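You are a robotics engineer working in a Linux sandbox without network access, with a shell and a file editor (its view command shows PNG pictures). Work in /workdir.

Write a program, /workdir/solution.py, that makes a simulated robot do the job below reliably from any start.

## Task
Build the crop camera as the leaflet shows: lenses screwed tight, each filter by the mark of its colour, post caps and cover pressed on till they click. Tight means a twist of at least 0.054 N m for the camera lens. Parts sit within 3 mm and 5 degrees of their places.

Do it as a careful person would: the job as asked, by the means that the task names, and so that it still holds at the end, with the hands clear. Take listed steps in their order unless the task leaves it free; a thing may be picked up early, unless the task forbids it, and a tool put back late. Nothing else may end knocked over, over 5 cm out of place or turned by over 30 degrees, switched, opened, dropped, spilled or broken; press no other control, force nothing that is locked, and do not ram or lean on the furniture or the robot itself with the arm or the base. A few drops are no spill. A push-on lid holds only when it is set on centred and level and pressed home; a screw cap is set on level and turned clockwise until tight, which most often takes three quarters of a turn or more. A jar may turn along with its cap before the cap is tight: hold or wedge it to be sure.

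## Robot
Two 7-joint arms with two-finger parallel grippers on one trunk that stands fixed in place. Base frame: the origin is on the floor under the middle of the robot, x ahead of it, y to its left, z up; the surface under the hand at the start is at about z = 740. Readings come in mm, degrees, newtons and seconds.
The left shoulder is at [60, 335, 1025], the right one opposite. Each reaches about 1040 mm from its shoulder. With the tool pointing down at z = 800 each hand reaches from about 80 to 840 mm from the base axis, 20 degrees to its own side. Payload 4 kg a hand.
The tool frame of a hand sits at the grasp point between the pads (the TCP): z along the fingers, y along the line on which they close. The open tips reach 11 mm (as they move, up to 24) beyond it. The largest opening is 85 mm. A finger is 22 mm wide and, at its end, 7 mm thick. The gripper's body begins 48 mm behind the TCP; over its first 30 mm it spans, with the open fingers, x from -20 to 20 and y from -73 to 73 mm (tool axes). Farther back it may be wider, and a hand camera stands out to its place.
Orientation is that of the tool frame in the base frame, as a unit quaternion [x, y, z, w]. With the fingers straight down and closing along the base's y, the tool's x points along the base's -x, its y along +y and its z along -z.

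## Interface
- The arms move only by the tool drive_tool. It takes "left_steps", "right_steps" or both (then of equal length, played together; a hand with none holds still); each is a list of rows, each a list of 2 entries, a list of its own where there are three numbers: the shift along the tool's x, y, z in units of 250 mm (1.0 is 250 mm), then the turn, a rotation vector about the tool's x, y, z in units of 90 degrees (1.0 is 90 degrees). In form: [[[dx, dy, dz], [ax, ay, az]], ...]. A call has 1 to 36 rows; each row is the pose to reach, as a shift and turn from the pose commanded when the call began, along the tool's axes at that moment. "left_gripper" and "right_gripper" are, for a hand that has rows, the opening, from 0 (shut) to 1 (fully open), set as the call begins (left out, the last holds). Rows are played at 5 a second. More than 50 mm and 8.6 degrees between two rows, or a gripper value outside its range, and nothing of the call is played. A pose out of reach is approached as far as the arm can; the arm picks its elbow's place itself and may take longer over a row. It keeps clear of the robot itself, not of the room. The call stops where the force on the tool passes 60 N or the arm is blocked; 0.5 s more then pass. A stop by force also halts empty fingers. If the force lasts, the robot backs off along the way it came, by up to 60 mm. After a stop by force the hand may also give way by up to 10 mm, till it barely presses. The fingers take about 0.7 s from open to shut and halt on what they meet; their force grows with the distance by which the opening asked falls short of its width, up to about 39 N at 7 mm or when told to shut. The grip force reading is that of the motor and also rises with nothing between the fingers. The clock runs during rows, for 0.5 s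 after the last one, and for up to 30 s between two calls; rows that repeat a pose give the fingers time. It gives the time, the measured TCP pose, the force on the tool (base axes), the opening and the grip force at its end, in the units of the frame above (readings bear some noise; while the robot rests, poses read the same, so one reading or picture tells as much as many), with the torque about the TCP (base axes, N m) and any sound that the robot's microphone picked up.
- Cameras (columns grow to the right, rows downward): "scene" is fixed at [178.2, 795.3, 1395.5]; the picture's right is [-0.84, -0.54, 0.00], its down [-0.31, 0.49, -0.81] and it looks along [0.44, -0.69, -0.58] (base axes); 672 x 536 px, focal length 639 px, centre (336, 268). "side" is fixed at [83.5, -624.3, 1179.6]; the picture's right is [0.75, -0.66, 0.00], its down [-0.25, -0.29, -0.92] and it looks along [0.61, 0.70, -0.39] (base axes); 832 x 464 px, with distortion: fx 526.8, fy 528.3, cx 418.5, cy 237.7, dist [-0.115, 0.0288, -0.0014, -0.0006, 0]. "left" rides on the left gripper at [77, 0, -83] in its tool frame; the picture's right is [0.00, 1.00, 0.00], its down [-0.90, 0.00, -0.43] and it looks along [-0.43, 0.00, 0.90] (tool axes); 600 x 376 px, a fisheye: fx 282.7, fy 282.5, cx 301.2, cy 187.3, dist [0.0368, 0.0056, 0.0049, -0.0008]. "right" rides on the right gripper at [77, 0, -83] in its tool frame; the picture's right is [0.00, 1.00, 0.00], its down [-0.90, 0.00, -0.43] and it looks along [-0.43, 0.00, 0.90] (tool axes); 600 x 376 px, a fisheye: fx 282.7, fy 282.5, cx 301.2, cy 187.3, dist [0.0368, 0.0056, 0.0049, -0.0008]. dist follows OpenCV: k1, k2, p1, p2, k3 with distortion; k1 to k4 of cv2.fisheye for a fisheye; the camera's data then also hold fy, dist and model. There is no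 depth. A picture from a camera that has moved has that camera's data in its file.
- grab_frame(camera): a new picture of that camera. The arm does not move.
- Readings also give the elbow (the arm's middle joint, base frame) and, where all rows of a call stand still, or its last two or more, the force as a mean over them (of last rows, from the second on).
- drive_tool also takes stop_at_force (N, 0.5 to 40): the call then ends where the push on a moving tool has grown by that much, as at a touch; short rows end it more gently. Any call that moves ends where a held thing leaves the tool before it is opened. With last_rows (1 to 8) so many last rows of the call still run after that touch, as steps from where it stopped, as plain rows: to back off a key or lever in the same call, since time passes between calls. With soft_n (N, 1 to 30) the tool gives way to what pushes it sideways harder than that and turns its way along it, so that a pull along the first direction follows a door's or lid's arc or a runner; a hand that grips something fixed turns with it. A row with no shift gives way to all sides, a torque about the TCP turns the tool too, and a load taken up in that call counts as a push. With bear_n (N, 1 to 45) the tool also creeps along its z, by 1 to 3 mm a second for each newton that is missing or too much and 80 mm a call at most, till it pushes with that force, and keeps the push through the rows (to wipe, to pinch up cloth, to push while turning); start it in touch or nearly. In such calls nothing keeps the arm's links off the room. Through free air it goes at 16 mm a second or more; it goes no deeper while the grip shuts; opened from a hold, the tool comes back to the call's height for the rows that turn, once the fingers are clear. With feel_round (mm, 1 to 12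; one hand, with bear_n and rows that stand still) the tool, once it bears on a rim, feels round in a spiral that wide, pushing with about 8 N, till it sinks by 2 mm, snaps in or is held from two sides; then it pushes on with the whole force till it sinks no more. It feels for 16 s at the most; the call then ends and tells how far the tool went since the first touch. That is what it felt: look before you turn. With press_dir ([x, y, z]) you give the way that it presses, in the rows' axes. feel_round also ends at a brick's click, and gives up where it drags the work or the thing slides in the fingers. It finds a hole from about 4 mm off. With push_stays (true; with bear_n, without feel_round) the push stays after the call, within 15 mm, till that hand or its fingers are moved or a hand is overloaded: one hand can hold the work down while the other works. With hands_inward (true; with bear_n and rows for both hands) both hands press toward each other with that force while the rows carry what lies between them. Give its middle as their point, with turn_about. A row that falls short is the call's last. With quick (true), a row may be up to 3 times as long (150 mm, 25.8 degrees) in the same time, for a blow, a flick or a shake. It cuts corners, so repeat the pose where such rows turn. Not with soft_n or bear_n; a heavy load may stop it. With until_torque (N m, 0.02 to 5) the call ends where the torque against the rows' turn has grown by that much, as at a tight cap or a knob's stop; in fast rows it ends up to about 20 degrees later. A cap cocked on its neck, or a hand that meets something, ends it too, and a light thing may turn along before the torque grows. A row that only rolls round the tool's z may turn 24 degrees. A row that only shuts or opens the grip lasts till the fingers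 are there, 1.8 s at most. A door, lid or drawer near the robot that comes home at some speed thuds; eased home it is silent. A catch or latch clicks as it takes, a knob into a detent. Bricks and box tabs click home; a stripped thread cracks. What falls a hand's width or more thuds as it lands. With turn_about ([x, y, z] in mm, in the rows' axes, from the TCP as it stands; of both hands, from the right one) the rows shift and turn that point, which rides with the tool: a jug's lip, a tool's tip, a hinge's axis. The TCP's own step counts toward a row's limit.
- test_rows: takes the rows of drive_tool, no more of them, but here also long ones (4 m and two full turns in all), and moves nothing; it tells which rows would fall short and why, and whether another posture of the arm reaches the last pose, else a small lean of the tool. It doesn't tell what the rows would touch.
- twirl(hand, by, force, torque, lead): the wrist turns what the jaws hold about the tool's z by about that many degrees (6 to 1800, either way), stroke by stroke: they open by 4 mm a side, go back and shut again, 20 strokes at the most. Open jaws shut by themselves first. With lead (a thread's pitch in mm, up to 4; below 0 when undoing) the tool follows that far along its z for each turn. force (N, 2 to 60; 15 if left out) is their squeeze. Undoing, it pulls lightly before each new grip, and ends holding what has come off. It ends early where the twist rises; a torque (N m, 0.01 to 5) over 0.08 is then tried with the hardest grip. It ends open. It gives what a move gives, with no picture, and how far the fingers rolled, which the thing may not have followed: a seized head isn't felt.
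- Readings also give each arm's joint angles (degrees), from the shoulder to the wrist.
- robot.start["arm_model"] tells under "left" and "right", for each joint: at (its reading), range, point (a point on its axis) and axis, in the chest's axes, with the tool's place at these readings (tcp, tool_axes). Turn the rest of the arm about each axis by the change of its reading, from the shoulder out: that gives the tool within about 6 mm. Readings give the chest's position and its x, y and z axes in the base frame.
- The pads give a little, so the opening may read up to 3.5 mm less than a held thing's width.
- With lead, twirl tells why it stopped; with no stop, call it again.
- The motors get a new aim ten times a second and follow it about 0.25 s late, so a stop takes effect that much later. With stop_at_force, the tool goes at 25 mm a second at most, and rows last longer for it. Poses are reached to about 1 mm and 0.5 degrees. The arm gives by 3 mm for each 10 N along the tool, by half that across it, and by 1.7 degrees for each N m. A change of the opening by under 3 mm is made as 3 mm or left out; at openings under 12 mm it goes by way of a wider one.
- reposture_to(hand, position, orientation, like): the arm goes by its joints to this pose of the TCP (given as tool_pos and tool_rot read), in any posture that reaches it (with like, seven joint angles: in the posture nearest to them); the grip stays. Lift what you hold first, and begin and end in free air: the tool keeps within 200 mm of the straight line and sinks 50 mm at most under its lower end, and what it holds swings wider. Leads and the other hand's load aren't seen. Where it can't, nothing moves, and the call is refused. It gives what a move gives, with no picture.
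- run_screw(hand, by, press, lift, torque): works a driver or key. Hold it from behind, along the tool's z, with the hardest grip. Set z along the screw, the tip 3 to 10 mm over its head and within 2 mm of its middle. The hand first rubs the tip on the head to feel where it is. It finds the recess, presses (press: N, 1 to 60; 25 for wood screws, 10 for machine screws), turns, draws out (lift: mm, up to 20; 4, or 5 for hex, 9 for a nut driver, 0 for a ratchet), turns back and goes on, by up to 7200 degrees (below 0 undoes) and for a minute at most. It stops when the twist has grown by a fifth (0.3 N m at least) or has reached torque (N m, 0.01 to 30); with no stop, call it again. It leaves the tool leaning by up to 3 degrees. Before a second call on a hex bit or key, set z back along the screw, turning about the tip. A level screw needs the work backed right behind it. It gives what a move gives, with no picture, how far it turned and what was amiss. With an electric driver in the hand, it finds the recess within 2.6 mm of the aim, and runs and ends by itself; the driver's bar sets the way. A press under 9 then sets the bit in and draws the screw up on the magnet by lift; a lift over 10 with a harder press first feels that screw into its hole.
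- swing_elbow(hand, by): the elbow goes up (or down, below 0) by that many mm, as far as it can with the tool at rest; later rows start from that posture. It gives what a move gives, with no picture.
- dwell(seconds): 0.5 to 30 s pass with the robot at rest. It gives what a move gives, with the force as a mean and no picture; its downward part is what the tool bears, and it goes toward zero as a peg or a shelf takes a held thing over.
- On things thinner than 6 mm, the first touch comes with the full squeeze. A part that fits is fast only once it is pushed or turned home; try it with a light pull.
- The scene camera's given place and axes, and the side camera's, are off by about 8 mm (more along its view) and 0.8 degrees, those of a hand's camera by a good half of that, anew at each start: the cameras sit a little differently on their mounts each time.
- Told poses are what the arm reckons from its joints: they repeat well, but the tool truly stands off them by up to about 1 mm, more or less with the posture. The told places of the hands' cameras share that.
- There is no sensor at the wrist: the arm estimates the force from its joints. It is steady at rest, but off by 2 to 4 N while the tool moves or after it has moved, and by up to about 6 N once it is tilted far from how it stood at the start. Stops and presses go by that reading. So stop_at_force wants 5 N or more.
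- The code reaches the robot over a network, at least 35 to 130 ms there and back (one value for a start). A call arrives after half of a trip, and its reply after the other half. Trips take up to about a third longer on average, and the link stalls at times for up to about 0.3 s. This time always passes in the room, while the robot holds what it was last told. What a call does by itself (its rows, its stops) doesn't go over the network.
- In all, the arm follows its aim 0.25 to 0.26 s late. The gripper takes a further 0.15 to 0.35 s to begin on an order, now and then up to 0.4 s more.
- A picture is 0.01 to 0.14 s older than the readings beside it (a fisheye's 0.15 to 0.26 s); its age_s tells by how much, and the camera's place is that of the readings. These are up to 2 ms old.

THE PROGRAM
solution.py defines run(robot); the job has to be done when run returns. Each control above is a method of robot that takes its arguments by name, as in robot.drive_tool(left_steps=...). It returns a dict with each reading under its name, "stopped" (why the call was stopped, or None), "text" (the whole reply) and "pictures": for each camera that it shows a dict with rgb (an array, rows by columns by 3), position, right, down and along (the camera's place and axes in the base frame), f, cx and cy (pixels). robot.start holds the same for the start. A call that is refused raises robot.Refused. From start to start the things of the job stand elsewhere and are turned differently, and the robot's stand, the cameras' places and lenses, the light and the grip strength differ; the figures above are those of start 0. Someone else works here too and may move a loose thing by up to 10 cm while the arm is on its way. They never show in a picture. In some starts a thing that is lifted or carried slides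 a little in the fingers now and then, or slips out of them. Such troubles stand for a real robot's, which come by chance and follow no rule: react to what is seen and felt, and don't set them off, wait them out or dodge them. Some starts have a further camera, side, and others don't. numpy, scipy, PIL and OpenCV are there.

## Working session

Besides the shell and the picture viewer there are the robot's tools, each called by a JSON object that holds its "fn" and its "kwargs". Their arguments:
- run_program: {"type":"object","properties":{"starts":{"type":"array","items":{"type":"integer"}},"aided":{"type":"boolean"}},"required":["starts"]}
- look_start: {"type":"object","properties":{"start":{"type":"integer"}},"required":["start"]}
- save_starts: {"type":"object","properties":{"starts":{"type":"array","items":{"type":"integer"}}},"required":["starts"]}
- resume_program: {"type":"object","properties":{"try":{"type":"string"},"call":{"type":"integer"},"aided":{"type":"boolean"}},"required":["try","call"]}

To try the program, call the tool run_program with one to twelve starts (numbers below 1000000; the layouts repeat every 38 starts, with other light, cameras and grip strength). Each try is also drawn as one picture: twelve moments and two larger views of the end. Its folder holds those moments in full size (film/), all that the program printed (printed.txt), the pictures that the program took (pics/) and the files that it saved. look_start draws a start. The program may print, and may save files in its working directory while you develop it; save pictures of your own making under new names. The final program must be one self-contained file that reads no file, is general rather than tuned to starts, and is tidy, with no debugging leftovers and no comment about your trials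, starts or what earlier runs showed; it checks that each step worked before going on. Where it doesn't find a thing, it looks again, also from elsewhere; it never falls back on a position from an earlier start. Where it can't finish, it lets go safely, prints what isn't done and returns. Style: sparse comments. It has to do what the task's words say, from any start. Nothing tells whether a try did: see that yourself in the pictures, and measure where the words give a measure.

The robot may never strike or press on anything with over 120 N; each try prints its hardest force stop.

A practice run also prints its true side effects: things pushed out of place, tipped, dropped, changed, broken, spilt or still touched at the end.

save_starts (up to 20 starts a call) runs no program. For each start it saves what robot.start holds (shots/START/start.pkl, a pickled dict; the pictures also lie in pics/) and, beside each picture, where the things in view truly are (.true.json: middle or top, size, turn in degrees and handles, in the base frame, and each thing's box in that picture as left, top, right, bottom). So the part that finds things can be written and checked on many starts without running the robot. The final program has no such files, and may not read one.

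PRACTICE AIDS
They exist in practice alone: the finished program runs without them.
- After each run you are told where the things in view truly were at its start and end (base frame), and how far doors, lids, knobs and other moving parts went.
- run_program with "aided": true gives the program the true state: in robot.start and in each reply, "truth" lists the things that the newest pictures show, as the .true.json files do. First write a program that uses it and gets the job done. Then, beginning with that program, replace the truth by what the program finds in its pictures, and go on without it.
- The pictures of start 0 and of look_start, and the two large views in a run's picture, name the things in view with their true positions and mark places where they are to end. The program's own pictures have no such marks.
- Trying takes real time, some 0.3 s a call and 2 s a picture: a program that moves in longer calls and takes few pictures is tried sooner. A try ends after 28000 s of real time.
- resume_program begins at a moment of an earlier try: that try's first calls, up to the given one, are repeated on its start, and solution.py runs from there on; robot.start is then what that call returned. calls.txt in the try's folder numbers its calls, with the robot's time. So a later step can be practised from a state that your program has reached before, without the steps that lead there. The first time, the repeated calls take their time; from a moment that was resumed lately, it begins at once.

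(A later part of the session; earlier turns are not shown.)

```bash
cd /workdir && cat tools/dv.py tools/t2.py tools/sh.py; cat exp/base.py exp/e7.py; cat exp/e3.py exp/e5.py exp/e6.py
```

```text
import sys,pickle,glob,time,json
import numpy as np,cv2
np.set_printoptions(precision=2,suppress=True,linewidth=200)
import os
for _f in sorted(glob.glob('/workdir/src/[a-y]_*.py')): exec(compile(open(_f).read(),_f,'exec'))
def save(f,im): cv2.imwrite(f,np.ascontiguousarray(im[...,::-1]))
def tile(ims,cols):
    h=max(i.shape[0] for i in ims);w=max(i.shape[1] for i in ims);W=np.zeros((h*((len(ims)+cols-1)//cols),w*cols,3),np.uint8)
    for k,i in enumerate(ims): W[k//cols*h:k//cols*h+i.shape[0],k%cols*w:k%cols*w+i.shape[1]]=i
    return W
COL={0:(0,0,0),BLUE:(60,110,200),DARK:(45,45,45),GREY:(125,125,125),WHITE:(255,255,255),WOOD:(160,120,70),GREEN:(0,200,0),RED:(255,0,0),PURPLE:(170,0,255),YELLOW:(255,255,0),ORANGE:(255,140,0),OTHER:(0,255,255)}
def labim(l):
    im=np.zeros(l.shape+(3,),np.uint8)
    for k,c in COL.items(): im[l==k]=c
    return im
def mkview(s,off=np.eye(4)):
    T=np.eye(4);T[:3,:3]=s['R'];T[:3,3]=s['p']
    return View(s['pic'],T,s['op'],off)
def overlay(view,things,others=(),size=300,pad=10,text='',gamma=0.75,full=False):
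    pts,*rest=view.outline(things,others)
    allp=view.pixels(np.vstack([t.hull for t in things]))
    lo=np.maximum(allp.min(0)-pad,0);hi=np.minimum(allp.max(0)+pad,[600,376])
    if full: lo,hi=np.zeros(2),np.array([600,376.])
    ext=np.maximum(hi-lo,10);sz=np.array([size,size] if np.isscalar(size) else size);sc=(sz/ext).min();lo=(lo+hi)/2-sz/sc/2
    im=cv2.warpAffine(np.clip(view.rgb,0,255),np.array([[1/sc,0,lo[0]],[0,1/sc,lo[1]]]),tuple(int(v) for v in sz),flags=cv2.INTER_CUBIC|cv2.WARP_INVERSE_MAP)
    im=((np.clip(im,0,255)/255)**gamma*255).astype(np.uint8)
    if len(pts):
        n,o,tr=view.find_edges(pts,*rest,1.5)
        for p,e,t in zip(view.pixels(pts),o,tr):
            cv2.circle(im,tuple(np.round((p-lo)*sc).astype(int)),1,(255,0,0) if t<0.1 or abs(e)>0.9 else (0,255,0) if t>0.5 else (255,255,0),-1)
    cv2.putText(im,text,(2,11),0,0.4,(255,255,255),1)
    return im
exec(open('tools/dv.py').read())
def truth(S):
    T={}
    for s in S:
        for t in s['truth']: T[(t['name'],tuple(np.round(np.array(t['centre'])/6)))]=t
    return list(T.values())
def cmp(th,T):
    key={'board':'board','lens mount':'mount','cover':'cover','post cap':'cap','lens':'camera lens','jig':'back','leaflet':'leaflet'}.get(th.shape.name,'filter' if 'filter' in th.shape.name else '??')
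    c=apply(th.pose,np.array([0,0,4.7 if th.shape is BOARD else 18 if th.shape is JIG else 0]))
    ts=sorted([t for t in T if key in t['name']],key=lambda t:norm(c-t['centre']))
    s='%-13s q%.2f %s tilt %3.0f yaw %4.0f'%(th.shape.name,th.quality,c.round(1),angle(th.pose[:3,2],Z),heading(-th.pose[:,2] if th.shape.round else th.pose[:,0]))
    if ts: s+=' | err %s tilt %d yaw %d'%((c-ts[0]['centre']).round(1),ts[0]['tilt'],ts[0]['yaw'])
    return s
if __name__=='__main__':
  for r in sys.argv[1:]:
    S=pickle.load(open(f'runs/013_start{r}/shots.pkl','rb'));T=truth(S);t0=time.time()
    V=[mkview(s) for s in S if s['tag']=='survey']
    on=table_top(V);jig=find_long(JIG,V,[],on);print(r,cmp(jig,T),time.time()-t0)
    off={}
    for h in('left','right'):
        off[h],j=camera_offset([mkview(s) for s in S if s['hand']==h],jig);print(h,spot(off[h]),turn_of(off[h]),cmp(j,T),heading(j.pose[:,0]))
    V=[mkview(s,off[s['hand']]) for s in S if s['tag']=='survey']
    things=[j,Thing(BACK,j.pose)];things+=[find_leaflet(V)]
    for sh in(COVER,RACK,BOARD,MOUNT,TRAY): things.append(find_long(sh,V,things,on));assert things[-1],sh.name
    for sh,n in[(f,1) for f in FILTERS.values()]+[(CAP,2),(LENS,4)]: things+=find_small(sh,V,things,on,n)
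    for t in things[2:]: print('  ',cmp(t,T))
    print(time.time()-t0)
  save('v/a.png',tile([overlay(v,things,size=(600,376),full=True) for v in V],3))
import sys;sys.path.insert(0,'tools')
from vis import *
S=pickle.load(open(sys.argv[1]+'/shots.pkl','rb'))
sc=float(sys.argv[3]);idx=[int(i) for i in sys.argv[4:]] or range(len(S))
ims=[]
for i in idx:
    im=cv2.resize(S[i]['pic']['rgb'],None,fx=sc,fy=sc,interpolation=cv2.INTER_AREA if sc<1 else cv2.INTER_CUBIC).copy()
    cv2.putText(im,'%d %s'%(i,S[i].get('tag','')),(30,14),0,0.5,(255,255,0),1);ims.append(im)
save('v/a.png',tile(ims,int(sys.argv[2])))
import numpy as np, time, pickle, cv2
from scipy.spatial.transform import Rotation as Rot
LOG=open('log.txt','w')
def log(*a):
    print(*a,file=LOG,flush=True)
np.set_printoptions(precision=2,suppress=True,linewidth=200)
N=0
R0=np.diag([-1.,1,-1])
def rot(ax,deg):
    ax=np.eye(3)['xyz'.index(ax)] if isinstance(ax,str) else np.array(ax,float)/np.linalg.norm(ax)
    return Rot.from_rotvec(ax*deg,degrees=True).as_matrix()
def down(yaw=0, pitch=0, roll=0):
    return rot('z',yaw)@rot('y',pitch)@rot('x',roll)@R0
class Arm:
    def __init__(s,robot,h):
        s.r=robot;s.h=h;s.read(robot.start);s.cp,s.cR=s.p.copy(),s.R.copy();s.shots=[]
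    def read(s,r):
        h=s.h;s.last=r
        s.p=np.array(r[h+'_tool_pos']);s.R=Rot.from_quat(r[h+'_tool_rot']).as_matrix()
        s.F=np.array(r[h+'_force']);s.T=np.array(r[h+'_torque']);s.op=r[h+'_opening'];s.q=np.array(r[h+'_joint angles']);s.ff=r[h+'_finger_force']
    def extra(s,r):
        return [l for l in r['text'].split('\n') if not any(k in l for k in('_tool_pos','_tool_rot','_force:','_torque:','_opening:','joint angles','_elbow','chest ','mean force','finger_force','allow a turn','time:'))]
    def note(s,tag,r):
        global N;N+=1
        f=lambda v,k=1:','.join('%.*f'%(k,a) for a in v)
        log('#%d'%N,s.h[0],tag,'p',f(s.p),'e',f(s.p-s.cp),'F',f(s.F),'T',f(s.T,2),'op',s.op,s.ff,'STOP' if r['stopped'] else '',[l.replace('; the commanded pose now lies on the row\'s line, as far along as the tool got','').replace('the force on the tool changed by as much as was asked','force') for l in s.extra(r)] or '')
    def go(s,p=None,R=None,step=35,astep=8,hold=0,grip=None,tag='',**kw):
        p=s.cp if p is None else np.array(p,float); R=s.cR if R is None else R
        d=s.cR.T@(p-s.cp); rv=Rot.from_matrix(s.cR.T@R).as_rotvec(degrees=True)
        n=int(max(np.linalg.norm(d)/step,np.linalg.norm(rv)/astep))+1
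        rows=[[list(d*i/n/250),list(rv*i/n/90)] for i in range(1,n+1)]
        rows+=[rows[-1]]*hold
        if grip is not None: kw[s.h+'_gripper']=grip/85
        r=s.r.drive_tool(**{s.h+'_steps':rows},**kw)
        s.read(r); s.cp,s.cR=p.copy(),R.copy()
        s.note(tag,r)
        if r['stopped'] or 'out of reach' in r['text'] or 'bear_n' in kw or 'soft_n' in kw: s.cp,s.cR=s.p.copy(),s.R.copy()
        return r
    def call(s,name,**kw):
        r=getattr(s.r,name)(**kw); s.read(r); s.note(name,r)
        if name!='dwell': s.cp,s.cR=s.p.copy(),s.R.copy()
        return r
    def look(s,tag='',name=None):
        global N;N+=1
        r=s.r.grab_frame(camera=s.h); pic=r['pictures'][s.h]
        s.shots.append(dict(tag=tag,pic=pic,p=s.p,R=s.R,op=s.op,q=s.q,truth=r.get('truth'),hand=s.h))
        if name:
            ts=[t for t in r.get('truth',[]) if name in t['name']] if isinstance(r.get('truth'),list) else r.get('truth')
            ts=sorted(ts,key=lambda t:np.linalg.norm(np.array(t['centre'])-s.p))[:1]
            log('   look',len(s.shots)-1,tag,[(t['centre'],t['yaw'],t['tilt'],t['foot_top_z']) for t in ts])
            return ts[0] if ts else None
        return r
def dump(*arms):
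    pickle.dump([x for a in arms for x in a.shots],open('shots.pkl','wb'))
def cam_at(arm,target,dist,R):
    ax=R@np.array([-0.43,0,0.9027]); c=np.array(target)-ax*dist
    return c-R@np.array([77,0,-83.]),R
def rows(s,poses,grip=None,tag='',**kw):
    rr=[[list(s.cR.T@(np.array(p)-s.cp)/250),list(Rot.from_matrix(s.cR.T@R).as_rotvec(degrees=True)/90)] for p,R in poses]
    if grip is not None: kw[s.h+'_gripper']=grip/85
    r=s.r.drive_tool(**{s.h+'_steps':rr},**kw); s.read(r); s.cp,s.cR=np.array(poses[-1][0],float),poses[-1][1]; s.note(tag,r)
    if r['stopped'] or 'out of reach' in r['text'] or 'bear_n' in kw: s.cp,s.cR=s.p.copy(),s.R.copy()
    return r
def roll(s,by,step=23,dz=0,**kw):
    n=int(abs(by)/step)+1
    rr=[[[0,0,dz*i/n/250],[0,0,by*i/n/90]] for i in range(1,n+1)]
    q=s.q[6]
    r=s.r.drive_tool(**{s.h+'_steps':rr},**kw); s.read(r); s.cR=s.cR@rot('z',by);s.cp=s.cp+s.cR[:,2]*dz; s.note('roll %.0f got %.1f t%.1f'%(by,s.q[6]-q,r['time']),r)
    if r['stopped'] or 'out of reach' in r['text'] or 'bear_n' in kw: s.cp,s.cR=s.p.copy(),s.R.copy()
    return r
Arm.rows=rows;Arm.roll=roll
def run(robot):
    import time
    t0=time.time()
    L,R=Arm(robot,'left'),Arm(robot,'right')
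    def yaw_go(A,p,y0,y1,pitch,**kw):
        n=int(abs(y1-y0)/150)+1;p0=A.cp.copy()
        for i in range(1,n+1):
            A.go(p0+(p-p0)*i/n,down(y0+(y1-y0)*i/n,pitch),step=48,astep=8.4,hold=2 if i==n else 0,**(kw if i==1 else {}))
    J=None
    try:
        for A,s in((L,1),(R,-1)):
            y0=0
            for yaw,pitch,c in((0,20,(490,230,1060)),(90,15,(600,300,1060)),(180,20,(720,260,1060))):
                Rr=down(s*yaw,pitch);p=np.array([c[0],s*c[1],c[2]])-Rr@np.array([77,0,-83.])
                yaw_go(A,p,y0,s*yaw,pitch);y0=s*yaw
                r=A.look('survey')
                for t in r['truth']:
                    if t['name']=='camera back': J=np.array(t['centre'],float)
            yaw_go(A,np.array([380,s*450,1000.]),y0,s*150,0)
        for A,s in((L,1),(R,-1)):
            y0=s*150
            d=J[:2]-[60,s*335];dist=np.linalg.norm(d);az=np.degrees(np.arctan2(d[1],d[0]))
            for yaw,pitch,h,op in((s*270,10,230,85),(s*180,25,180,50),(s*45,5,220,20)):
                Rr=down(yaw,pitch)
                c=np.array([J[0],J[1],749+h])+[20*np.cos(np.radians(yaw+180)),20*np.sin(np.radians(yaw+180)),0]
                p=c-Rr@np.array([77,0,-83.])
                while np.linalg.norm(p-310*Rr[:,2]-[60,s*335,1025])>720: p[:2]-=5*d/dist
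                yaw_go(A,p,y0,yaw,pitch,grip=op);y0=yaw
                A.look('jig');log(A.q)
            if s==-1 and J[0]==610 and J[1]==150:
                for rows in([[[0,0,0],[0,0,-1]]],[[[0,0,0],[0,0,1]],[[-2,0,0],[0,0,1]],[[0,0,0],[0,0,1]]],[[[0,0,0],[0,0,1.8]],[[0,0,0],[0,0,3.6]]]):
                    r=robot.test_rows(right_steps=rows);log({k:v for k,v in r.items()})
            yaw_go(A,np.array([380,s*450,1000.]),y0,s*150,0)
    finally: dump(L,R)
    log('real',time.time()-t0,L.last['time'],R.last['time'])
def run(robot):
    L,R=Arm(robot,'left'),Arm(robot,'right')
    try:
        L.go(L.cp+[0,0,3],rot('x',-3)@L.cR,hold=2); t=L.look('over','mount')
        L.go(L.cp+[610-t['centre'][0],150-t['centre'][1],0],hold=2); t=L.look('over','mount')
        L.go(L.cp-[0,0,32],step=1.5,stop_at_force=6,tag='lower'); t=L.look('down','mount')
        if t['centre'][2]>775:
            L.go(hold=3,bear_n=10,feel_round=3,tag='feel');t=L.look('down','mount')
        L.go(grip=34,hold=4); L.go([610,150,840],down(90)); L.look('placed','mount')
        for c,y,yaw in(((536,161),236,0),((468,145),64,90)):
            L.go([*c,830],down(yaw),grip=32);L.go([*c,766],hold=1)
            L.go(grip=0,hold=5,tag='grip');L.go([*c,830])
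            L.go([610,y,830]);L.go([610,y,815],hold=2);t=L.look('over','cap')
            L.go(L.cp+[610-t['centre'][0],y-t['centre'][1],0],hold=2)
            L.go(L.cp-[0,0,17],step=0.7,stop_at_force=5,tag='lower'); L.look('down','cap')
            for k in range(14):
                L.go(L.cp-[0,0,2.5],step=0.7,hold=2,tag='press')
                if 'click' in L.last['text'] or abs(L.F[2])>40: break
            L.look('pressed','cap')
            L.go(L.p,hold=2)
            L.go(grip=26,hold=4); L.go([610,y,840]); L.look('placed','cap')
        L.go([500,400,950],down(90))
        R.go([610,-148,820],down(-90),grip=36); R.go([610,-148,779],hold=1);R.look('pre','lens')
        R.go(grip=0,hold=5,tag='grip');R.go([610,-148,840]);R.look('lifted','lens')
        R.go([610,93,840]);R.go([610,93,826],hold=2);t=R.look('over','lens')
        R.go(R.cp+[610-t['centre'][0],93-t['centre'][1],0],hold=2);t=R.look('over','lens')
        R.go(R.cp-[0,0,24],step=0.7,stop_at_force=5,tag='lower'); R.look('down','lens')
    finally: dump(L,R)
def run(robot):
    L,R=Arm(robot,'left'),Arm(robot,'right')
    try:
        R.go(grip=24,hold=3)
        R.go([610.3,93.2,850])
        al=12;sa,ca=np.sin(np.radians(al)),np.cos(np.radians(al))
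        h=24*ca+11*sa+1.5-9; a=11*ca+24*sa-6
        g=np.array([-a*ca+h*sa,0,a*sa+h*ca]);log('g',g)
        Rp=down(-120,-al);c=np.array([534,-74,749.])
        R.go(c-Rp@g+[0,0,70],Rp,grip=32);R.go(c-Rp@g,hold=1);R.look('pre','lens')
        R.go(grip=0,hold=4);R.go(R.cp+[0,0,90]);t=R.look('lifted','lens')
        Rq=down(-180+25,90-al);c=np.array([610,131,785.5])
        R.go(c-Rq@g+[-40,0,70],down(-180+25,30));log(R.q)
        R.go(c-Rq@g+[0,0,40],Rq);log(R.q)
        R.go(c-Rq@g+[0,0,10],hold=2);t=R.look('over','lens')
        R.go(R.cp+[610-t['centre'][0],131-t['centre'][1],0],hold=2);t=R.look('over','lens')
        R.go(R.cp-[0,0,16],step=0.7,stop_at_force=5,tag='lower'); R.look('down','lens');robot.grab_frame(camera='side')
        R.go(grip=24,hold=3);R.look('rel','lens');R.go(R.cp+[0,0,40]);R.look('up','lens')
        R.go([500,50,880],down(-135,20));R.go([468,-50,830],down(-90),grip=42);R.go([468,-50,765.5],hold=1);R.look('pre','filter')
        R.go(grip=0,hold=4);R.go([468,-50,840]);R.go([610,93,840]);R.go([610,93,828],hold=2);t=R.look('over','filter')
        R.go(R.cp+[610-t['centre'][0],93-t['centre'][1],0],hold=2)
        R.go(R.cp-[0,0,24],step=0.7,stop_at_force=5,tag='lower'); R.look('down','filter')
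        for k in range(7):
            R.go(R.cp-[0,0,2.5],step=0.7,hold=1,tag='press')
        R.look('pressed','filter');R.go(R.p);R.go(R.cp+[0,0,3],step=1,hold=2,tag='pull');R.look('pulled','filter');R.go(R.cp-[0,0,6],hold=2)
        R.go(grip=34,hold=3);R.go(R.cp+[0,0,50]);R.look('placed','filter')
    finally: dump(L,R)
def run(robot):
    L,R=Arm(robot,'left'),Arm(robot,'right')
    try:
        R.go(grip=24,hold=3)
        R.go([610.3,93.2,860])
        Rp=down(-73,12,18);c=np.array([836,-173,768.]);g=np.array([0,0,10.])
        R.go([740,-173,880],down(-73,12,18),grip=85)
        R.go(c-Rp@g+[0,0,70],Rp);R.go(c-Rp@g,hold=1,step=15);R.look('pre','cover');log(R.q)
        R.go(R.cp+[0,0,6],grip=0,step=1.5,hold=2);R.look('grip','cover')
        R.go(R.cp+[-30,0,90]);t=R.look('lifted','cover')
        Rq=down(-90,12);c=np.array([610,150,785.])
        R.go(c-Rq@g+[0,0,60],Rq,hold=2);t=R.look('over','cover');log(R.q)
        R.go(R.cp+[610-t['centre'][0],150-t['centre'][1],-12],rot('z',((-90-t['yaw'])+90)%180-90)@R.cR,hold=2);t=R.look('over','cover')
        R.go(R.cp-[0,0,55],step=2,stop_at_force=5,tag='lower'); R.look('down','cover');robot.grab_frame(camera='side')
        for k in range(4):
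            R.go(R.cp-[0,0,2.5],step=0.7,hold=1,tag='press')
        R.look('pressed','cover');R.go(R.p)
        R.go(grip=75,hold=3);R.go(R.cp+[0,0,50]);R.go(grip=0,hold=3);R.look('placed','cover')
        R.go([610,150-5,830],hold=1);R.go(R.cp-[0,0,15],step=1,stop_at_force=5,tag='lower')
        for k in range(12):
            r=R.go(R.cp-[0,0,2.5],step=0.9,hold=1,tag='press')
            if 'heard' in r['text']: break
        R.look('pressed','cover');R.go([580,100,900]);R.look('end','cover');robot.grab_frame(camera='side')
    finally: dump(L,R)
```

View /workdir/start0/pics/000_scene.png

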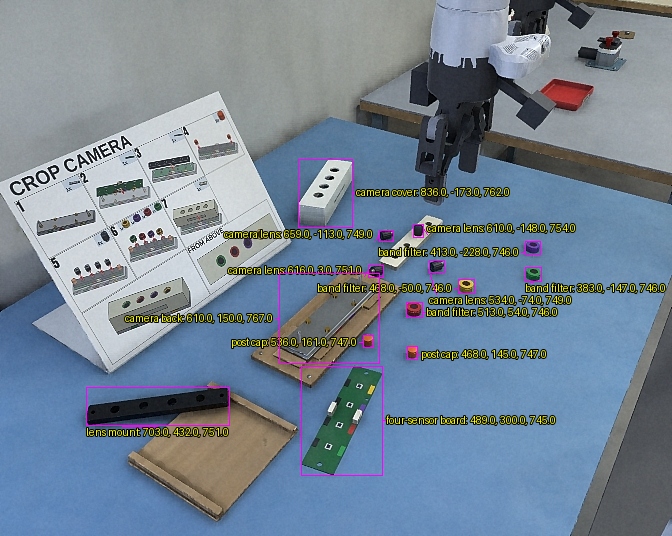

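```bash
cd /workdir && for r in 005 006; do echo == $r; cut -c1-200 runs/${r}_start0/log.txt | head -90; done
```

```text
== 005
#1 l  p 399.9,120.1,800.3 e -0.1,0.1,0.3 F 1.4,-2.1,-2.1 T 0.32,0.32,-0.06 op 0.0 31.6  
#2 l  p 400.3,120.6,768.1 e 0.3,0.6,0.1 F 0.0,-1.4,0.9 T 0.36,-0.01,0.05 op 0.0 31.2  
#3 l touch p 400.1,120.4,763.8 e 0.1,0.4,7.8 F -0.1,-2.0,2.6 T 0.34,0.06,-0.09 op 0.0 31.0 stopped in row 10 (left hand): the force on the tool changed by as much as was asked; the commanded pose now 
#4 l  p 399.9,120.0,779.8 e -0.1,0.0,-0.2 F -0.8,-1.0,-1.1 T 0.27,-0.16,-0.15 op 0.0 31.4  
#5 l  p 399.6,119.8,767.9 e -0.4,-0.2,-0.1 F 0.4,-2.6,1.4 T 0.42,0.23,0.01 op 17.9 0.0  
#6 l touch p 399.7,119.5,764.0 e -0.3,-0.5,8.0 F -0.7,-2.5,1.4 T 0.43,0.08,0.07 op 17.9 0.0 stopped in row 10 (left hand): the force on the tool changed by as much as was asked; the commanded pose now
#7 l  p 400.1,120.4,780.3 e 0.1,0.4,0.3 F 1.7,-0.9,-0.8 T 0.29,0.33,-0.01 op 17.9 0.1  
#8 l  p 399.9,120.1,766.2 e -0.1,0.1,0.2 F 0.3,-2.1,-1.5 T 0.48,0.02,-0.07 op 43.9 0.0  
#9 l touch p 399.8,120.0,761.8 e -0.2,0.0,7.8 F 1.0,-2.6,2.0 T 0.52,0.13,-0.02 op 43.9 0.1 stopped in row 8 (left hand): the force on the tool changed by as much as was asked; the commanded pose now l
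#10 l  p 400.2,120.4,780.2 e 0.2,0.4,0.2 F -0.8,-2.7,-0.6 T 0.57,-0.08,-0.06 op 43.9 0.0  
#11 l  p 400.1,120.3,755.2 e 0.1,0.3,0.2 F 0.0,-0.5,0.0 T 0.18,0.15,-0.02 op 85.1 0.2  
#12 l touch p 400.5,120.3,750.5 e 0.5,0.3,7.5 F -0.8,-1.2,1.2 T 0.29,0.07,-0.05 op 85.1 0.3 stopped in row 11 (left hand): the force on the tool changed by as much as was asked; the commanded pose now
#13 l  p 400.1,120.3,780.9 e 0.1,0.3,0.9 F -0.7,-2.5,-2.9 T 0.42,0.14,-0.20 op 85.1 0.1  
#14 l  p 488.4,300.7,820.3 e -0.6,0.7,0.3 F 0.6,-2.7,-1.1 T 0.51,0.22,-0.02 op 60.5 0.1  
#15 l  p 488.0,300.5,761.9 e -1.0,0.5,-0.1 F -0.6,-1.8,2.4 T 0.42,-0.05,-0.02 op 60.5 0.1  
   look 0 pre [([489.0, 300.0, 745.0], -79.0, 0, [740.0, 751.0])]
#17 l grip p 488.3,300.5,762.4 e -0.7,0.5,0.4 F -0.3,-1.9,2.1 T 0.33,0.02,-0.08 op 43.2 38.4  
   look 1 held [([488.0, 300.0, 745.0], -79.0, 0, [740.0, 751.0])]
#19 l  p 488.5,300.3,830.3 e -0.5,0.3,0.3 F 0.6,-2.0,-1.0 T 0.46,0.29,-0.10 op 43.2 38.5  
   look 2 lifted [([489.0, 300.0, 813.0], -79.0, 0, [808.0, 819.0])]
#21 l  p 610.4,151.8,830.0 e 0.4,1.8,0.0 F 1.4,-0.8,0.6 T 0.23,0.14,-0.07 op 43.2 38.5  
#22 l  p 610.2,150.5,812.0 e 0.2,0.5,0.0 F -1.0,-0.3,0.4 T 0.26,-0.01,-0.03 op 43.2 38.3  
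   look 3 over [([610.0, 150.0, 795.0], -90.0, 0, [789.0, 801.0])]
#24 l lower p 610.3,150.8,787.5 e 0.3,0.8,3.5 F 0.7,-3.6,0.8 T 0.67,0.18,-0.05 op 43.2 38.7 stopped in row 19 (left hand): the force on the tool changed by as much as was asked; the commanded pose now
   look 4 down [([610.0, 150.0, 770.0], -90.0, 0, [765.0, 776.0])]
#26 l  p 610.3,150.6,787.5 e 0.0,-0.2,0.0 F 0.6,-3.8,0.5 T 0.67,0.14,-0.08 op 56.4 0.1  
#27 l  p 609.8,150.5,839.7 e -0.2,0.5,-0.3 F 1.3,-0.4,-0.9 T 0.09,0.19,0.01 op 55.9 0.1  
   look 5 placed [([610.0, 150.0, 770.0], -90.0, 0, [765.0, 776.0])]
#29 l  p 683.9,416.2,840.2 e 0.1,0.3,0.2 F -0.4,-1.1,1.4 T 0.18,0.01,-0.13 op 42.1 0.0  
#30 l  p 683.2,416.1,773.3 e -0.6,0.2,0.3 F 1.8,-0.5,-0.7 T 0.11,0.27,-0.15 op 42.1 0.1  
   look 6 pre [([703.0, 432.0, 751.0], -140.0, 5, [740.0, 763.0])]
#32 l grip p 683.3,415.9,773.7 e -0.5,-0.0,0.7 F 1.3,-0.6,-0.9 T 0.09,0.24,-0.23 op 26.5 38.8  
   look 7 held [([703.0, 432.0, 751.0], -140.0, 5, [740.0, 763.0])]
#34 l  p 683.4,415.7,840.4 e -0.4,-0.2,0.4 F -1.4,-0.5,-1.6 T 0.09,-0.06,-0.20 op 26.5 39.0  
   look 8 lifted [([705.0, 433.0, 820.0], -140.0, 4, [812.0, 828.0])]
#36 l  p 609.4,124.7,839.5 e -0.6,-0.3,-0.5 F 0.6,-2.0,-2.0 T 0.40,0.22,-0.19 op 26.5 38.6  
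#37 l  p 610.2,125.2,814.6 e 0.2,0.2,-0.4 F -0.7,-1.3,-0.5 T 0.22,-0.13,0.02 op 26.0 38.5  
   look 9 over [([610.0, 153.0, 794.0], -90.0, 3, [787.0, 801.0])]
#39 l lower p 610.1,124.8,811.7 e 0.1,-0.2,25.7 F 0.2,-0.8,0.8 T 0.25,0.13,0.02 op 26.0 39.2 stopped in row 6 (left hand): the force on the tool changed by as much as was asked; the commanded pose now
   look 10 down [([610.0, 152.0, 791.0], -90.0, 3, [785.0, 796.0])]
#41 l  p 610.1,124.8,811.7 e 0.0,0.0,0.0 F 0.3,-0.9,0.5 T 0.29,0.12,0.01 op 36.3 0.0  
#42 l  p 610.0,150.3,840.4 e 0.0,0.3,0.4 F -0.5,-1.4,-1.7 T 0.41,0.04,-0.07 op 36.3 0.1  
   look 11 placed [([610.0, 152.0, 791.0], -90.0, 0, [786.0, 796.0])]
#44 l  p 535.6,161.2,830.7 e -0.4,0.2,0.7 F 0.8,0.5,0.3 T -0.05,0.11,-0.14 op 31.5 0.1  
#45 l  p 538.1,161.2,771.2 e 2.1,0.2,5.2 F 0.0,-0.1,7.9 T 0.13,-0.17,0.00 op 32.4 1.6  
   look 12 pre [([536.0, 161.0, 747.0], 108.0, 0, [740.0, 754.0])]
#47 l grip p 538.3,160.7,771.1 e 2.3,-0.3,5.1 F 2.4,0.4,6.3 T 0.16,0.05,0.12 op 14.7 39.0  
#48 l  p 535.8,161.3,830.4 e -0.2,0.3,0.4 F 0.5,-1.5,0.3 T 0.21,0.18,-0.08 op 14.7 39.0  
   look 13 lifted [([536.0, 160.0, 806.0], 105.0, 1, [799.0, 814.0])]
#50 l  p 609.9,236.2,829.9 e -0.1,0.2,-0.1 F 1.0,-3.3,-3.8 T 0.50,0.07,-0.06 op 14.7 38.2  
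#51 l  p 611.0,236.3,826.1 e 1.0,0.3,11.1 F -3.7,-0.8,16.8 T 0.38,0.27,-0.02 op 14.7 38.9  
   look 14 over [([611.0, 236.0, 803.0], 105.0, 2, [795.0, 810.0])]
#53 l lower p 611.0,237.1,826.0 e 1.0,1.1,28.0 F 0.0,-1.6,0.4 T 0.41,0.21,0.03 op 14.7 38.7 stopped in row 8 (left hand): the force on the tool changed by as much as was asked; the commanded pose now 
   look 15 down [([611.0, 236.0, 803.0], 105.0, 5, [795.0, 811.0])]
#55 l press p 611.0,236.7,825.9 e 0.0,-0.4,1.9 F 0.6,-0.6,4.5 T 0.34,0.20,0.03 op 14.7 38.8  
#56 l press p 611.1,236.4,825.9 e 0.1,-0.7,3.9 F 0.3,-0.6,5.8 T 0.34,0.21,0.02 op 14.7 38.3  
#57 l press p 611.3,236.3,825.9 e 0.3,-0.8,5.9 F -0.5,-0.3,9.1 T 0.35,0.28,0.02 op 14.7 38.8  
#58 l press p 611.6,236.1,825.8 e 0.6,-1.0,7.8 F -1.6,-0.1,12.2 T 0.35,0.29,0.00 op 14.7 39.2  
#59 l press p 611.7,236.2,825.6 e 0.7,-0.9,9.6 F -1.8,-0.7,15.2 T 0.35,0.31,0.00 op 14.7 38.7  
#60 l press p 612.1,236.1,825.6 e 1.1,-1.0,11.6 F -2.5,-0.5,17.9 T 0.35,0.37,0.00 op 14.7 39.0  
   look 16 pressed [([612.0, 235.0, 803.0], 105.0, 4, [795.0, 810.0])]
#62 l  p 611.7,236.0,825.7 e 0.7,-1.1,11.7 F 1.4,-1.6,-0.6 T 0.35,0.33,-0.03 op 29.7 0.0  
#63 l  p 609.1,234.9,839.5 e -0.9,-1.1,-0.5 F -0.6,-1.4,-1.2 T 0.33,0.00,-0.10 op 29.7 0.1  
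   look 17 placed [([468.0, 145.0, 747.0], 137.0, 0, [740.0, 754.0])]
#65 l  p 466.9,144.2,829.3 e -1.1,-0.8,-0.7 F 0.3,-1.5,-0.7 T 0.37,0.16,-0.07 op 32.9 0.0  
#66 l  p 466.6,144.2,765.0 e -1.4,-0.8,-1.0 F 1.5,-1.4,-0.4 T 0.29,0.28,-0.11 op 32.9 0.1  
   look 18 pre [([468.0, 145.0, 747.0], 137.0, 0, [740.0, 754.0])]
#68 l grip p 466.9,144.3,765.3 e -1.1,-0.7,-0.7 F 1.0,-0.9,-0.6 T 0.27,0.20,-0.08 op 14.7 38.4  
#69 l  p 467.2,144.2,830.5 e -0.8,-0.8,0.5 F -0.2,-0.8,-1.2 T 0.27,0.02,-0.12 op 14.7 39.0  
   look 19 lifted [([467.0, 145.0, 812.0], 137.0, 0, [805.0, 819.0])]
#71 l  p 608.9,63.1,829.6 e -1.1,-0.9,-0.4 F 0.9,-0.2,-1.2 T 0.05,0.27,-0.03 op 14.7 38.9  
#72 l  p 610.0,63.4,820.7 e 0.0,-0.6,5.7 F -0.8,1.5,8.4 T 0.22,0.35,-0.12 op 14.7 38.7  
   look 20 over [([610.0, 65.0, 803.0], 137.0, 5, [795.0, 811.0])]
#74 l lower p 610.1,63.6,820.8 e 0.1,-0.4,22.8 F 0.2,0.3,-0.2 T 0.05,0.23,-0.01 op 14.7 38.6 stopped in row 7 (left hand): the force on the tool changed by as much as was asked; the commanded pose now
   look 21 down [([610.0, 65.0, 803.0], 137.0, 5, [795.0, 811.0])]
#76 l press p 609.9,63.3,820.8 e -0.2,-0.3,2.0 F 1.2,1.0,2.1 T 0.08,0.19,0.01 op 14.7 38.6  
#77 l press p 609.8,63.2,820.8 e -0.3,-0.4,4.0 F 0.5,1.7,5.0 T 0.05,0.21,0.00 op 14.7 38.6  
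#78 l press p 610.0,63.1,820.7 e -0.1,-0.5,5.9 F -0.4,2.2,7.9 T 0.04,0.25,0.00 op 14.7 38.9  
#79 l press p 610.3,62.9,820.7 e 0.2,-0.7,7.9 F -0.6,1.9,10.6 T 0.01,0.24,0.00 op 14.7 39.2  
#80 l press p 610.5,62.9,820.6 e 0.4,-0.7,9.8 F -1.4,2.3,13.2 T 0.06,0.28,0.00 op 14.7 39.0  
#81 l press p 610.6,62.9,820.3 e 0.5,-0.7,11.5 F -2.4,2.9,16.2 T 0.10,0.33,0.01 op 14.7 38.8  
   look 22 pressed [([611.0, 64.0, 803.0], 137.0, 6, [795.0, 811.0])]
#83 l  p 611.4,62.5,820.6 e 1.3,-1.1,11.8 F -0.5,-0.6,-1.4 T 0.09,0.01,-0.07 op 29.9 0.0  
#84 l  p 609.0,63.7,839.4 e -1.0,-0.3,-0.6 F 1.8,-0.2,0.3 T 0.13,0.42,-0.04 op 29.9 0.0  
   look 23 placed [([612.0, 64.0, 803.0], 137.0, 6, [795.0, 811.0])]
== 006
#1 l  p 609.8,125.0,817.8 e 0.0,-0.1,0.2 F 0.9,-0.5,-2.2 T 0.18,0.16,-0.03 op 26.0 38.5  
   look 0 over [([610.0, 151.0, 795.0], -90.0, 4, [786.0, 805.0])]
#3 l  p 610.2,123.9,817.9 e 0.4,-0.2,0.3 F 0.2,-0.4,-1.6 T 0.27,0.11,-0.04 op 26.0 38.8  
   look 1 over [([610.0, 150.0, 796.0], -90.0, 4, [786.0, 805.0])]
#5 l lower p 609.9,123.8,793.8 e 0.1,-0.3,8.2 F -1.5,-1.7,1.1 T 0.24,-0.10,-0.07 op 26.0 39.1 STOP ['stopped in row 20 (left hand): force']
   look 2 down [([610.0, 150.0, 773.0], -90.0, 2, [766.0, 779.0])]
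#7 l  p 610.0,123.8,793.9 e 0.1,0.0,0.1 F -1.6,-0.9,0.3 T 0.22,-0.12,-0.04 op 34.5 0.1  
#8 l  p 609.1,150.0,840.0 e -0.9,0.0,0.0 F -0.1,-0.8,0.7 T 0.20,0.03,0.00 op 34.5 0.1  
   look 3 placed [([610.0, 150.0, 772.0], -90.0, 0, [767.0, 777.0])]
#10 l  p 536.0,161.6,829.5 e 0.0,0.6,-0.5 F -0.3,-1.5,0.2 T 0.25,0.06,-0.05 op 31.5 0.0  
#11 l  p 535.3,160.7,765.2 e -0.7,-0.3,-0.8 F 1.3,-0.7,-1.7 T 0.22,0.16,0.06 op 31.5 0.0  
#12 l grip p 535.5,161.0,765.5 e -0.5,0.0,-0.5 F 1.2,-0.4,-0.9 T 0.21,0.10,0.06 op 14.7 38.5  
#13 l  p 535.7,161.2,830.1 e -0.3,0.2,0.1 F -0.5,-1.3,0.3 T 0.37,0.02,-0.04 op 14.7 39.2  
#14 l  p 610.3,236.1,829.4 e 0.3,0.1,-0.6 F -0.5,-2.2,0.0 T 0.47,-0.05,-0.03 op 14.7 38.8  
#15 l  p 609.5,235.7,814.6 e -0.5,-0.3,-0.4 F 0.2,-1.6,0.1 T 0.50,0.08,0.07 op 14.7 38.7  
   look 4 over [([610.0, 236.0, 796.0], 108.0, 0, [789.0, 803.0])]
#17 l  p 609.4,235.7,814.6 e -0.6,-0.3,-0.4 F 0.2,-1.7,0.0 T 0.51,0.09,0.07 op 14.7 38.8  
#18 l lower p 609.5,235.8,803.7 e -0.5,-0.2,5.7 F 1.5,-1.5,1.2 T 0.23,0.35,-0.08 op 14.7 39.3 STOP ['stopped in row 22 (left hand): force']
   look 5 down [([610.0, 236.0, 785.0], 108.0, 0, [778.0, 792.0])]
#20 l press p 609.6,235.8,803.6 e 0.1,0.0,2.4 F 0.6,-1.2,4.4 T 0.24,0.37,-0.07 op 14.7 38.6  
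#21 l press p 609.6,235.7,803.6 e 0.1,-0.1,4.9 F -1.2,-0.7,9.5 T 0.24,0.41,-0.07 op 14.7 38.9  
#22 l press p 609.7,235.7,803.5 e 0.2,-0.1,7.3 F -2.3,-0.3,12.8 T 0.25,0.44,-0.08 op 14.7 38.8  
#23 l press p 609.9,235.7,803.4 e 0.4,-0.1,9.7 F -4.2,0.1,17.9 T 0.27,0.46,-0.08 op 14.7 38.5  
#24 l press p 609.9,235.8,801.9 e 0.4,0.0,10.7 F -5.2,0.1,19.8 T 0.34,0.52,-0.08 op 14.7 39.0  ['heard: snap']
#25 l press p 610.2,235.6,801.1 e 0.7,-0.2,12.4 F -5.4,0.1,21.7 T 0.34,0.61,-0.11 op 14.7 38.9  
#26 l press p 610.3,235.7,800.3 e 0.8,-0.1,14.1 F -7.0,0.4,24.4 T 0.31,0.56,-0.09 op 14.7 39.1  
#27 l press p 610.4,235.7,800.2 e 0.9,-0.1,16.5 F -8.8,1.0,29.7 T 0.28,0.65,-0.09 op 14.7 39.2  
#28 l press p 610.4,235.7,800.1 e 0.9,-0.1,18.9 F -9.9,1.4,32.9 T 0.24,0.70,-0.11 op 14.7 39.5  
#29 l press p 610.4,235.7,800.1 e 0.9,-0.1,21.4 F -10.5,0.8,37.6 T 0.22,0.76,-0.11 op 14.7 39.0  
#30 l press p 610.4,235.7,800.1 e 0.9,-0.1,23.9 F -10.1,1.7,40.6 T 0.19,0.80,-0.12 op 14.7 39.1  
   look 6 pressed [([611.0, 236.0, 784.0], 111.0, 0, [777.0, 791.0])]
#32 l  p 610.5,235.7,800.1 e 0.1,0.0,0.0 F 0.7,-1.9,3.2 T 0.23,0.42,-0.14 op 14.7 39.0  
#33 l  p 610.5,235.7,800.2 e 0.1,0.0,0.1 F 1.6,-1.9,0.4 T 0.37,0.39,-0.12 op 26.5 0.1  
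#34 l  p 610.0,236.7,839.4 e 0.0,0.7,-0.6 F -1.0,-1.7,-0.3 T 0.28,-0.23,-0.11 op 26.5 0.1  
   look 7 placed [([610.0, 236.0, 784.0], 111.0, 0, [777.0, 791.0])]
#36 l  p 468.1,144.8,829.8 e 0.1,-0.2,-0.2 F 1.2,0.0,0.5 T 0.02,0.13,0.02 op 32.4 0.0  
#37 l  p 468.2,145.7,764.9 e 0.2,0.7,-1.1 F 2.7,-1.3,-0.3 T 0.31,0.46,-0.06 op 32.4 0.1  
#38 l grip p 468.5,144.7,765.1 e 0.5,-0.3,-0.9 F 1.3,-1.7,-0.5 T 0.49,0.29,-0.12 op 14.7 38.9  
#39 l  p 468.0,145.0,829.9 e 0.0,0.0,-0.1 F 0.6,-1.5,-0.9 T 0.25,0.13,-0.07 op 14.7 38.6  
#40 l  p 611.1,63.8,829.3 e 1.1,-0.2,-0.7 F 1.3,-2.1,-1.7 T 0.22,0.36,-0.12 op 14.7 39.1  
#41 l  p 610.6,63.9,814.6 e 0.6,-0.1,-0.4 F -2.4,0.0,0.1 T 0.10,-0.18,-0.05 op 14.7 38.5  
   look 8 over [([610.0, 64.0, 797.0], 137.0, 0, [790.0, 804.0])]
#43 l  p 610.6,64.0,814.6 e 0.6,0.0,-0.4 F -2.4,0.0,0.1 T 0.10,-0.18,-0.06 op 14.7 38.9  
#44 l lower p 610.6,63.8,803.2 e 0.6,-0.2,5.2 F -2.7,-1.3,1.5 T 0.07,-0.27,0.09 op 14.7 38.8 STOP ['stopped in row 21 (left hand): force']
   look 9 down [([611.0, 64.0, 785.0], 137.0, 0, [778.0, 792.0])]
#46 l press p 610.7,63.6,803.2 e 0.1,-0.2,2.5 F -3.6,-0.7,4.5 T 0.07,-0.25,0.09 op 14.7 38.4  
#47 l press p 610.7,63.5,803.1 e 0.1,-0.3,4.9 F -4.5,-0.8,8.6 T 0.09,-0.22,0.10 op 14.7 38.9  
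#48 l press p 610.7,63.5,803.1 e 0.1,-0.3,7.4 F -5.6,-0.2,11.7 T 0.12,-0.19,0.09 op 14.7 38.5  
#49 l press p 610.7,63.5,803.0 e 0.1,-0.3,9.8 F -7.3,0.8,16.2 T 0.13,-0.14,0.10 op 14.7 38.7  
#50 l press p 610.7,63.4,802.9 e 0.1,-0.4,12.2 F -8.4,1.4,19.2 T 0.15,-0.12,0.11 op 14.7 38.4  
#51 l press p 610.5,63.4,801.5 e -0.1,-0.4,13.3 F -10.4,1.7,22.2 T 0.23,-0.05,0.09 op 14.7 39.4  ['heard: snap']
#52 l press p 610.3,63.3,800.6 e -0.3,-0.5,14.9 F -10.9,1.8,23.8 T 0.30,0.15,0.00 op 14.7 38.7  
#53 l press p 610.3,63.2,800.2 e -0.3,-0.6,17.0 F -11.9,2.4,26.7 T 0.30,0.17,0.04 op 14.7 39.1  
#54 l press p 610.4,63.1,800.2 e -0.2,-0.7,19.5 F -13.5,3.3,31.3 T 0.31,0.24,0.01 op 14.7 39.0  
#55 l press p 610.4,63.0,800.2 e -0.2,-0.8,22.0 F -14.4,3.9,34.4 T 0.35,0.32,0.03 op 14.7 38.8  
#56 l press p 610.4,62.9,800.1 e -0.2,-0.9,24.4 F -16.1,4.8,38.8 T 0.38,0.36,0.01 op 14.7 38.7  
#57 l press p 610.4,62.5,800.4 e -0.2,-1.3,27.2 F -17.2,5.5,41.8 T 0.40,0.39,0.02 op 14.7 38.9  
   look 10 pressed [([610.0, 64.0, 784.0], 137.0, 0, [777.0, 791.0])]
#59 l  p 610.3,62.5,800.5 e -0.1,0.0,0.1 F -2.3,-1.1,1.2 T 0.15,-0.10,0.04 op 14.7 38.5  
#60 l  p 610.3,62.5,800.5 e -0.1,0.0,0.1 F -1.7,-0.4,0.5 T 0.10,-0.09,0.10 op 26.0 0.1  
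#61 l  p 610.0,64.4,840.5 e 0.0,0.4,0.5 F 0.0,-1.3,-1.5 T 0.32,0.11,-0.16 op 26.0 0.1  
   look 11 placed [([610.0, 64.0, 784.0], 137.0, 0, [777.0, 791.0])]
#63 l  p 500.3,400.6,949.6 e 0.3,0.6,-0.4 F -0.9,-1.2,-0.6 T 0.33,0.00,-0.08 op 26.0 0.2  
#64 r  p 610.2,-148.1,819.7 e 0.2,-0.1,-0.3 F 0.1,-0.3,0.4 T -0.08,-0.09,0.34 op 36.3 0.0  
#65 r  p 610.4,-147.8,778.9 e 0.4,0.2,-0.1 F 0.1,0.6,1.3 T -0.12,-0.10,0.21 op 36.3 0.0  
   look 0 pre [([610.0, -148.0, 754.0], -90.0, 0, [743.0, 766.0])]
#67 r grip p 610.5,-147.8,779.3 e 0.5,0.2,0.3 F 0.1,0.6,1.8 T -0.11,-0.11,0.20 op 17.9 38.9  
#68 r  p 610.0,-148.4,840.8 e 0.0,-0.4,0.8 F -0.9,-0.8,-1.5 T -0.06,-0.30,0.13 op 17.9 39.0  
   look 1 lifted [([610.0, -148.0, 816.0], -90.0, 0, [804.0, 827.0])]
#70 r  p 609.8,93.4,840.3 e -0.2,0.4,0.3 F 0.0,-2.2,1.3 T 0.24,0.18,0.17 op 17.9 39.1  
#71 r  p 610.3,92.7,826.5 e 0.3,-0.3,0.5 F 0.1,-0.9,0.2 T 0.00,0.00,0.11 op 17.9 39.3  
   look 2 over [([610.0, 93.0, 801.0], -90.0, 0, [790.0, 813.0])]
#73 r  p 610.3,92.7,826.5 e 0.3,-0.3,0.5 F 0.2,-0.8,0.2 T -0.01,0.02,0.11 op 17.9 39.2  
   look 3 over [([610.0, 93.0, 802.0], -90.0, 0, [790.0, 813.0])]
#75 r lower p 610.3,93.2,810.0 e 0.3,0.2,8.0 F -0.3,-0.2,0.0 T -0.03,0.01,0.12 op 17.9 38.8 STOP ['stopped in row 31 (right hand): force']
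   look 4 down [([610.0, 93.0, 785.0], -90.0, 0, [774.0, 797.0])]
```

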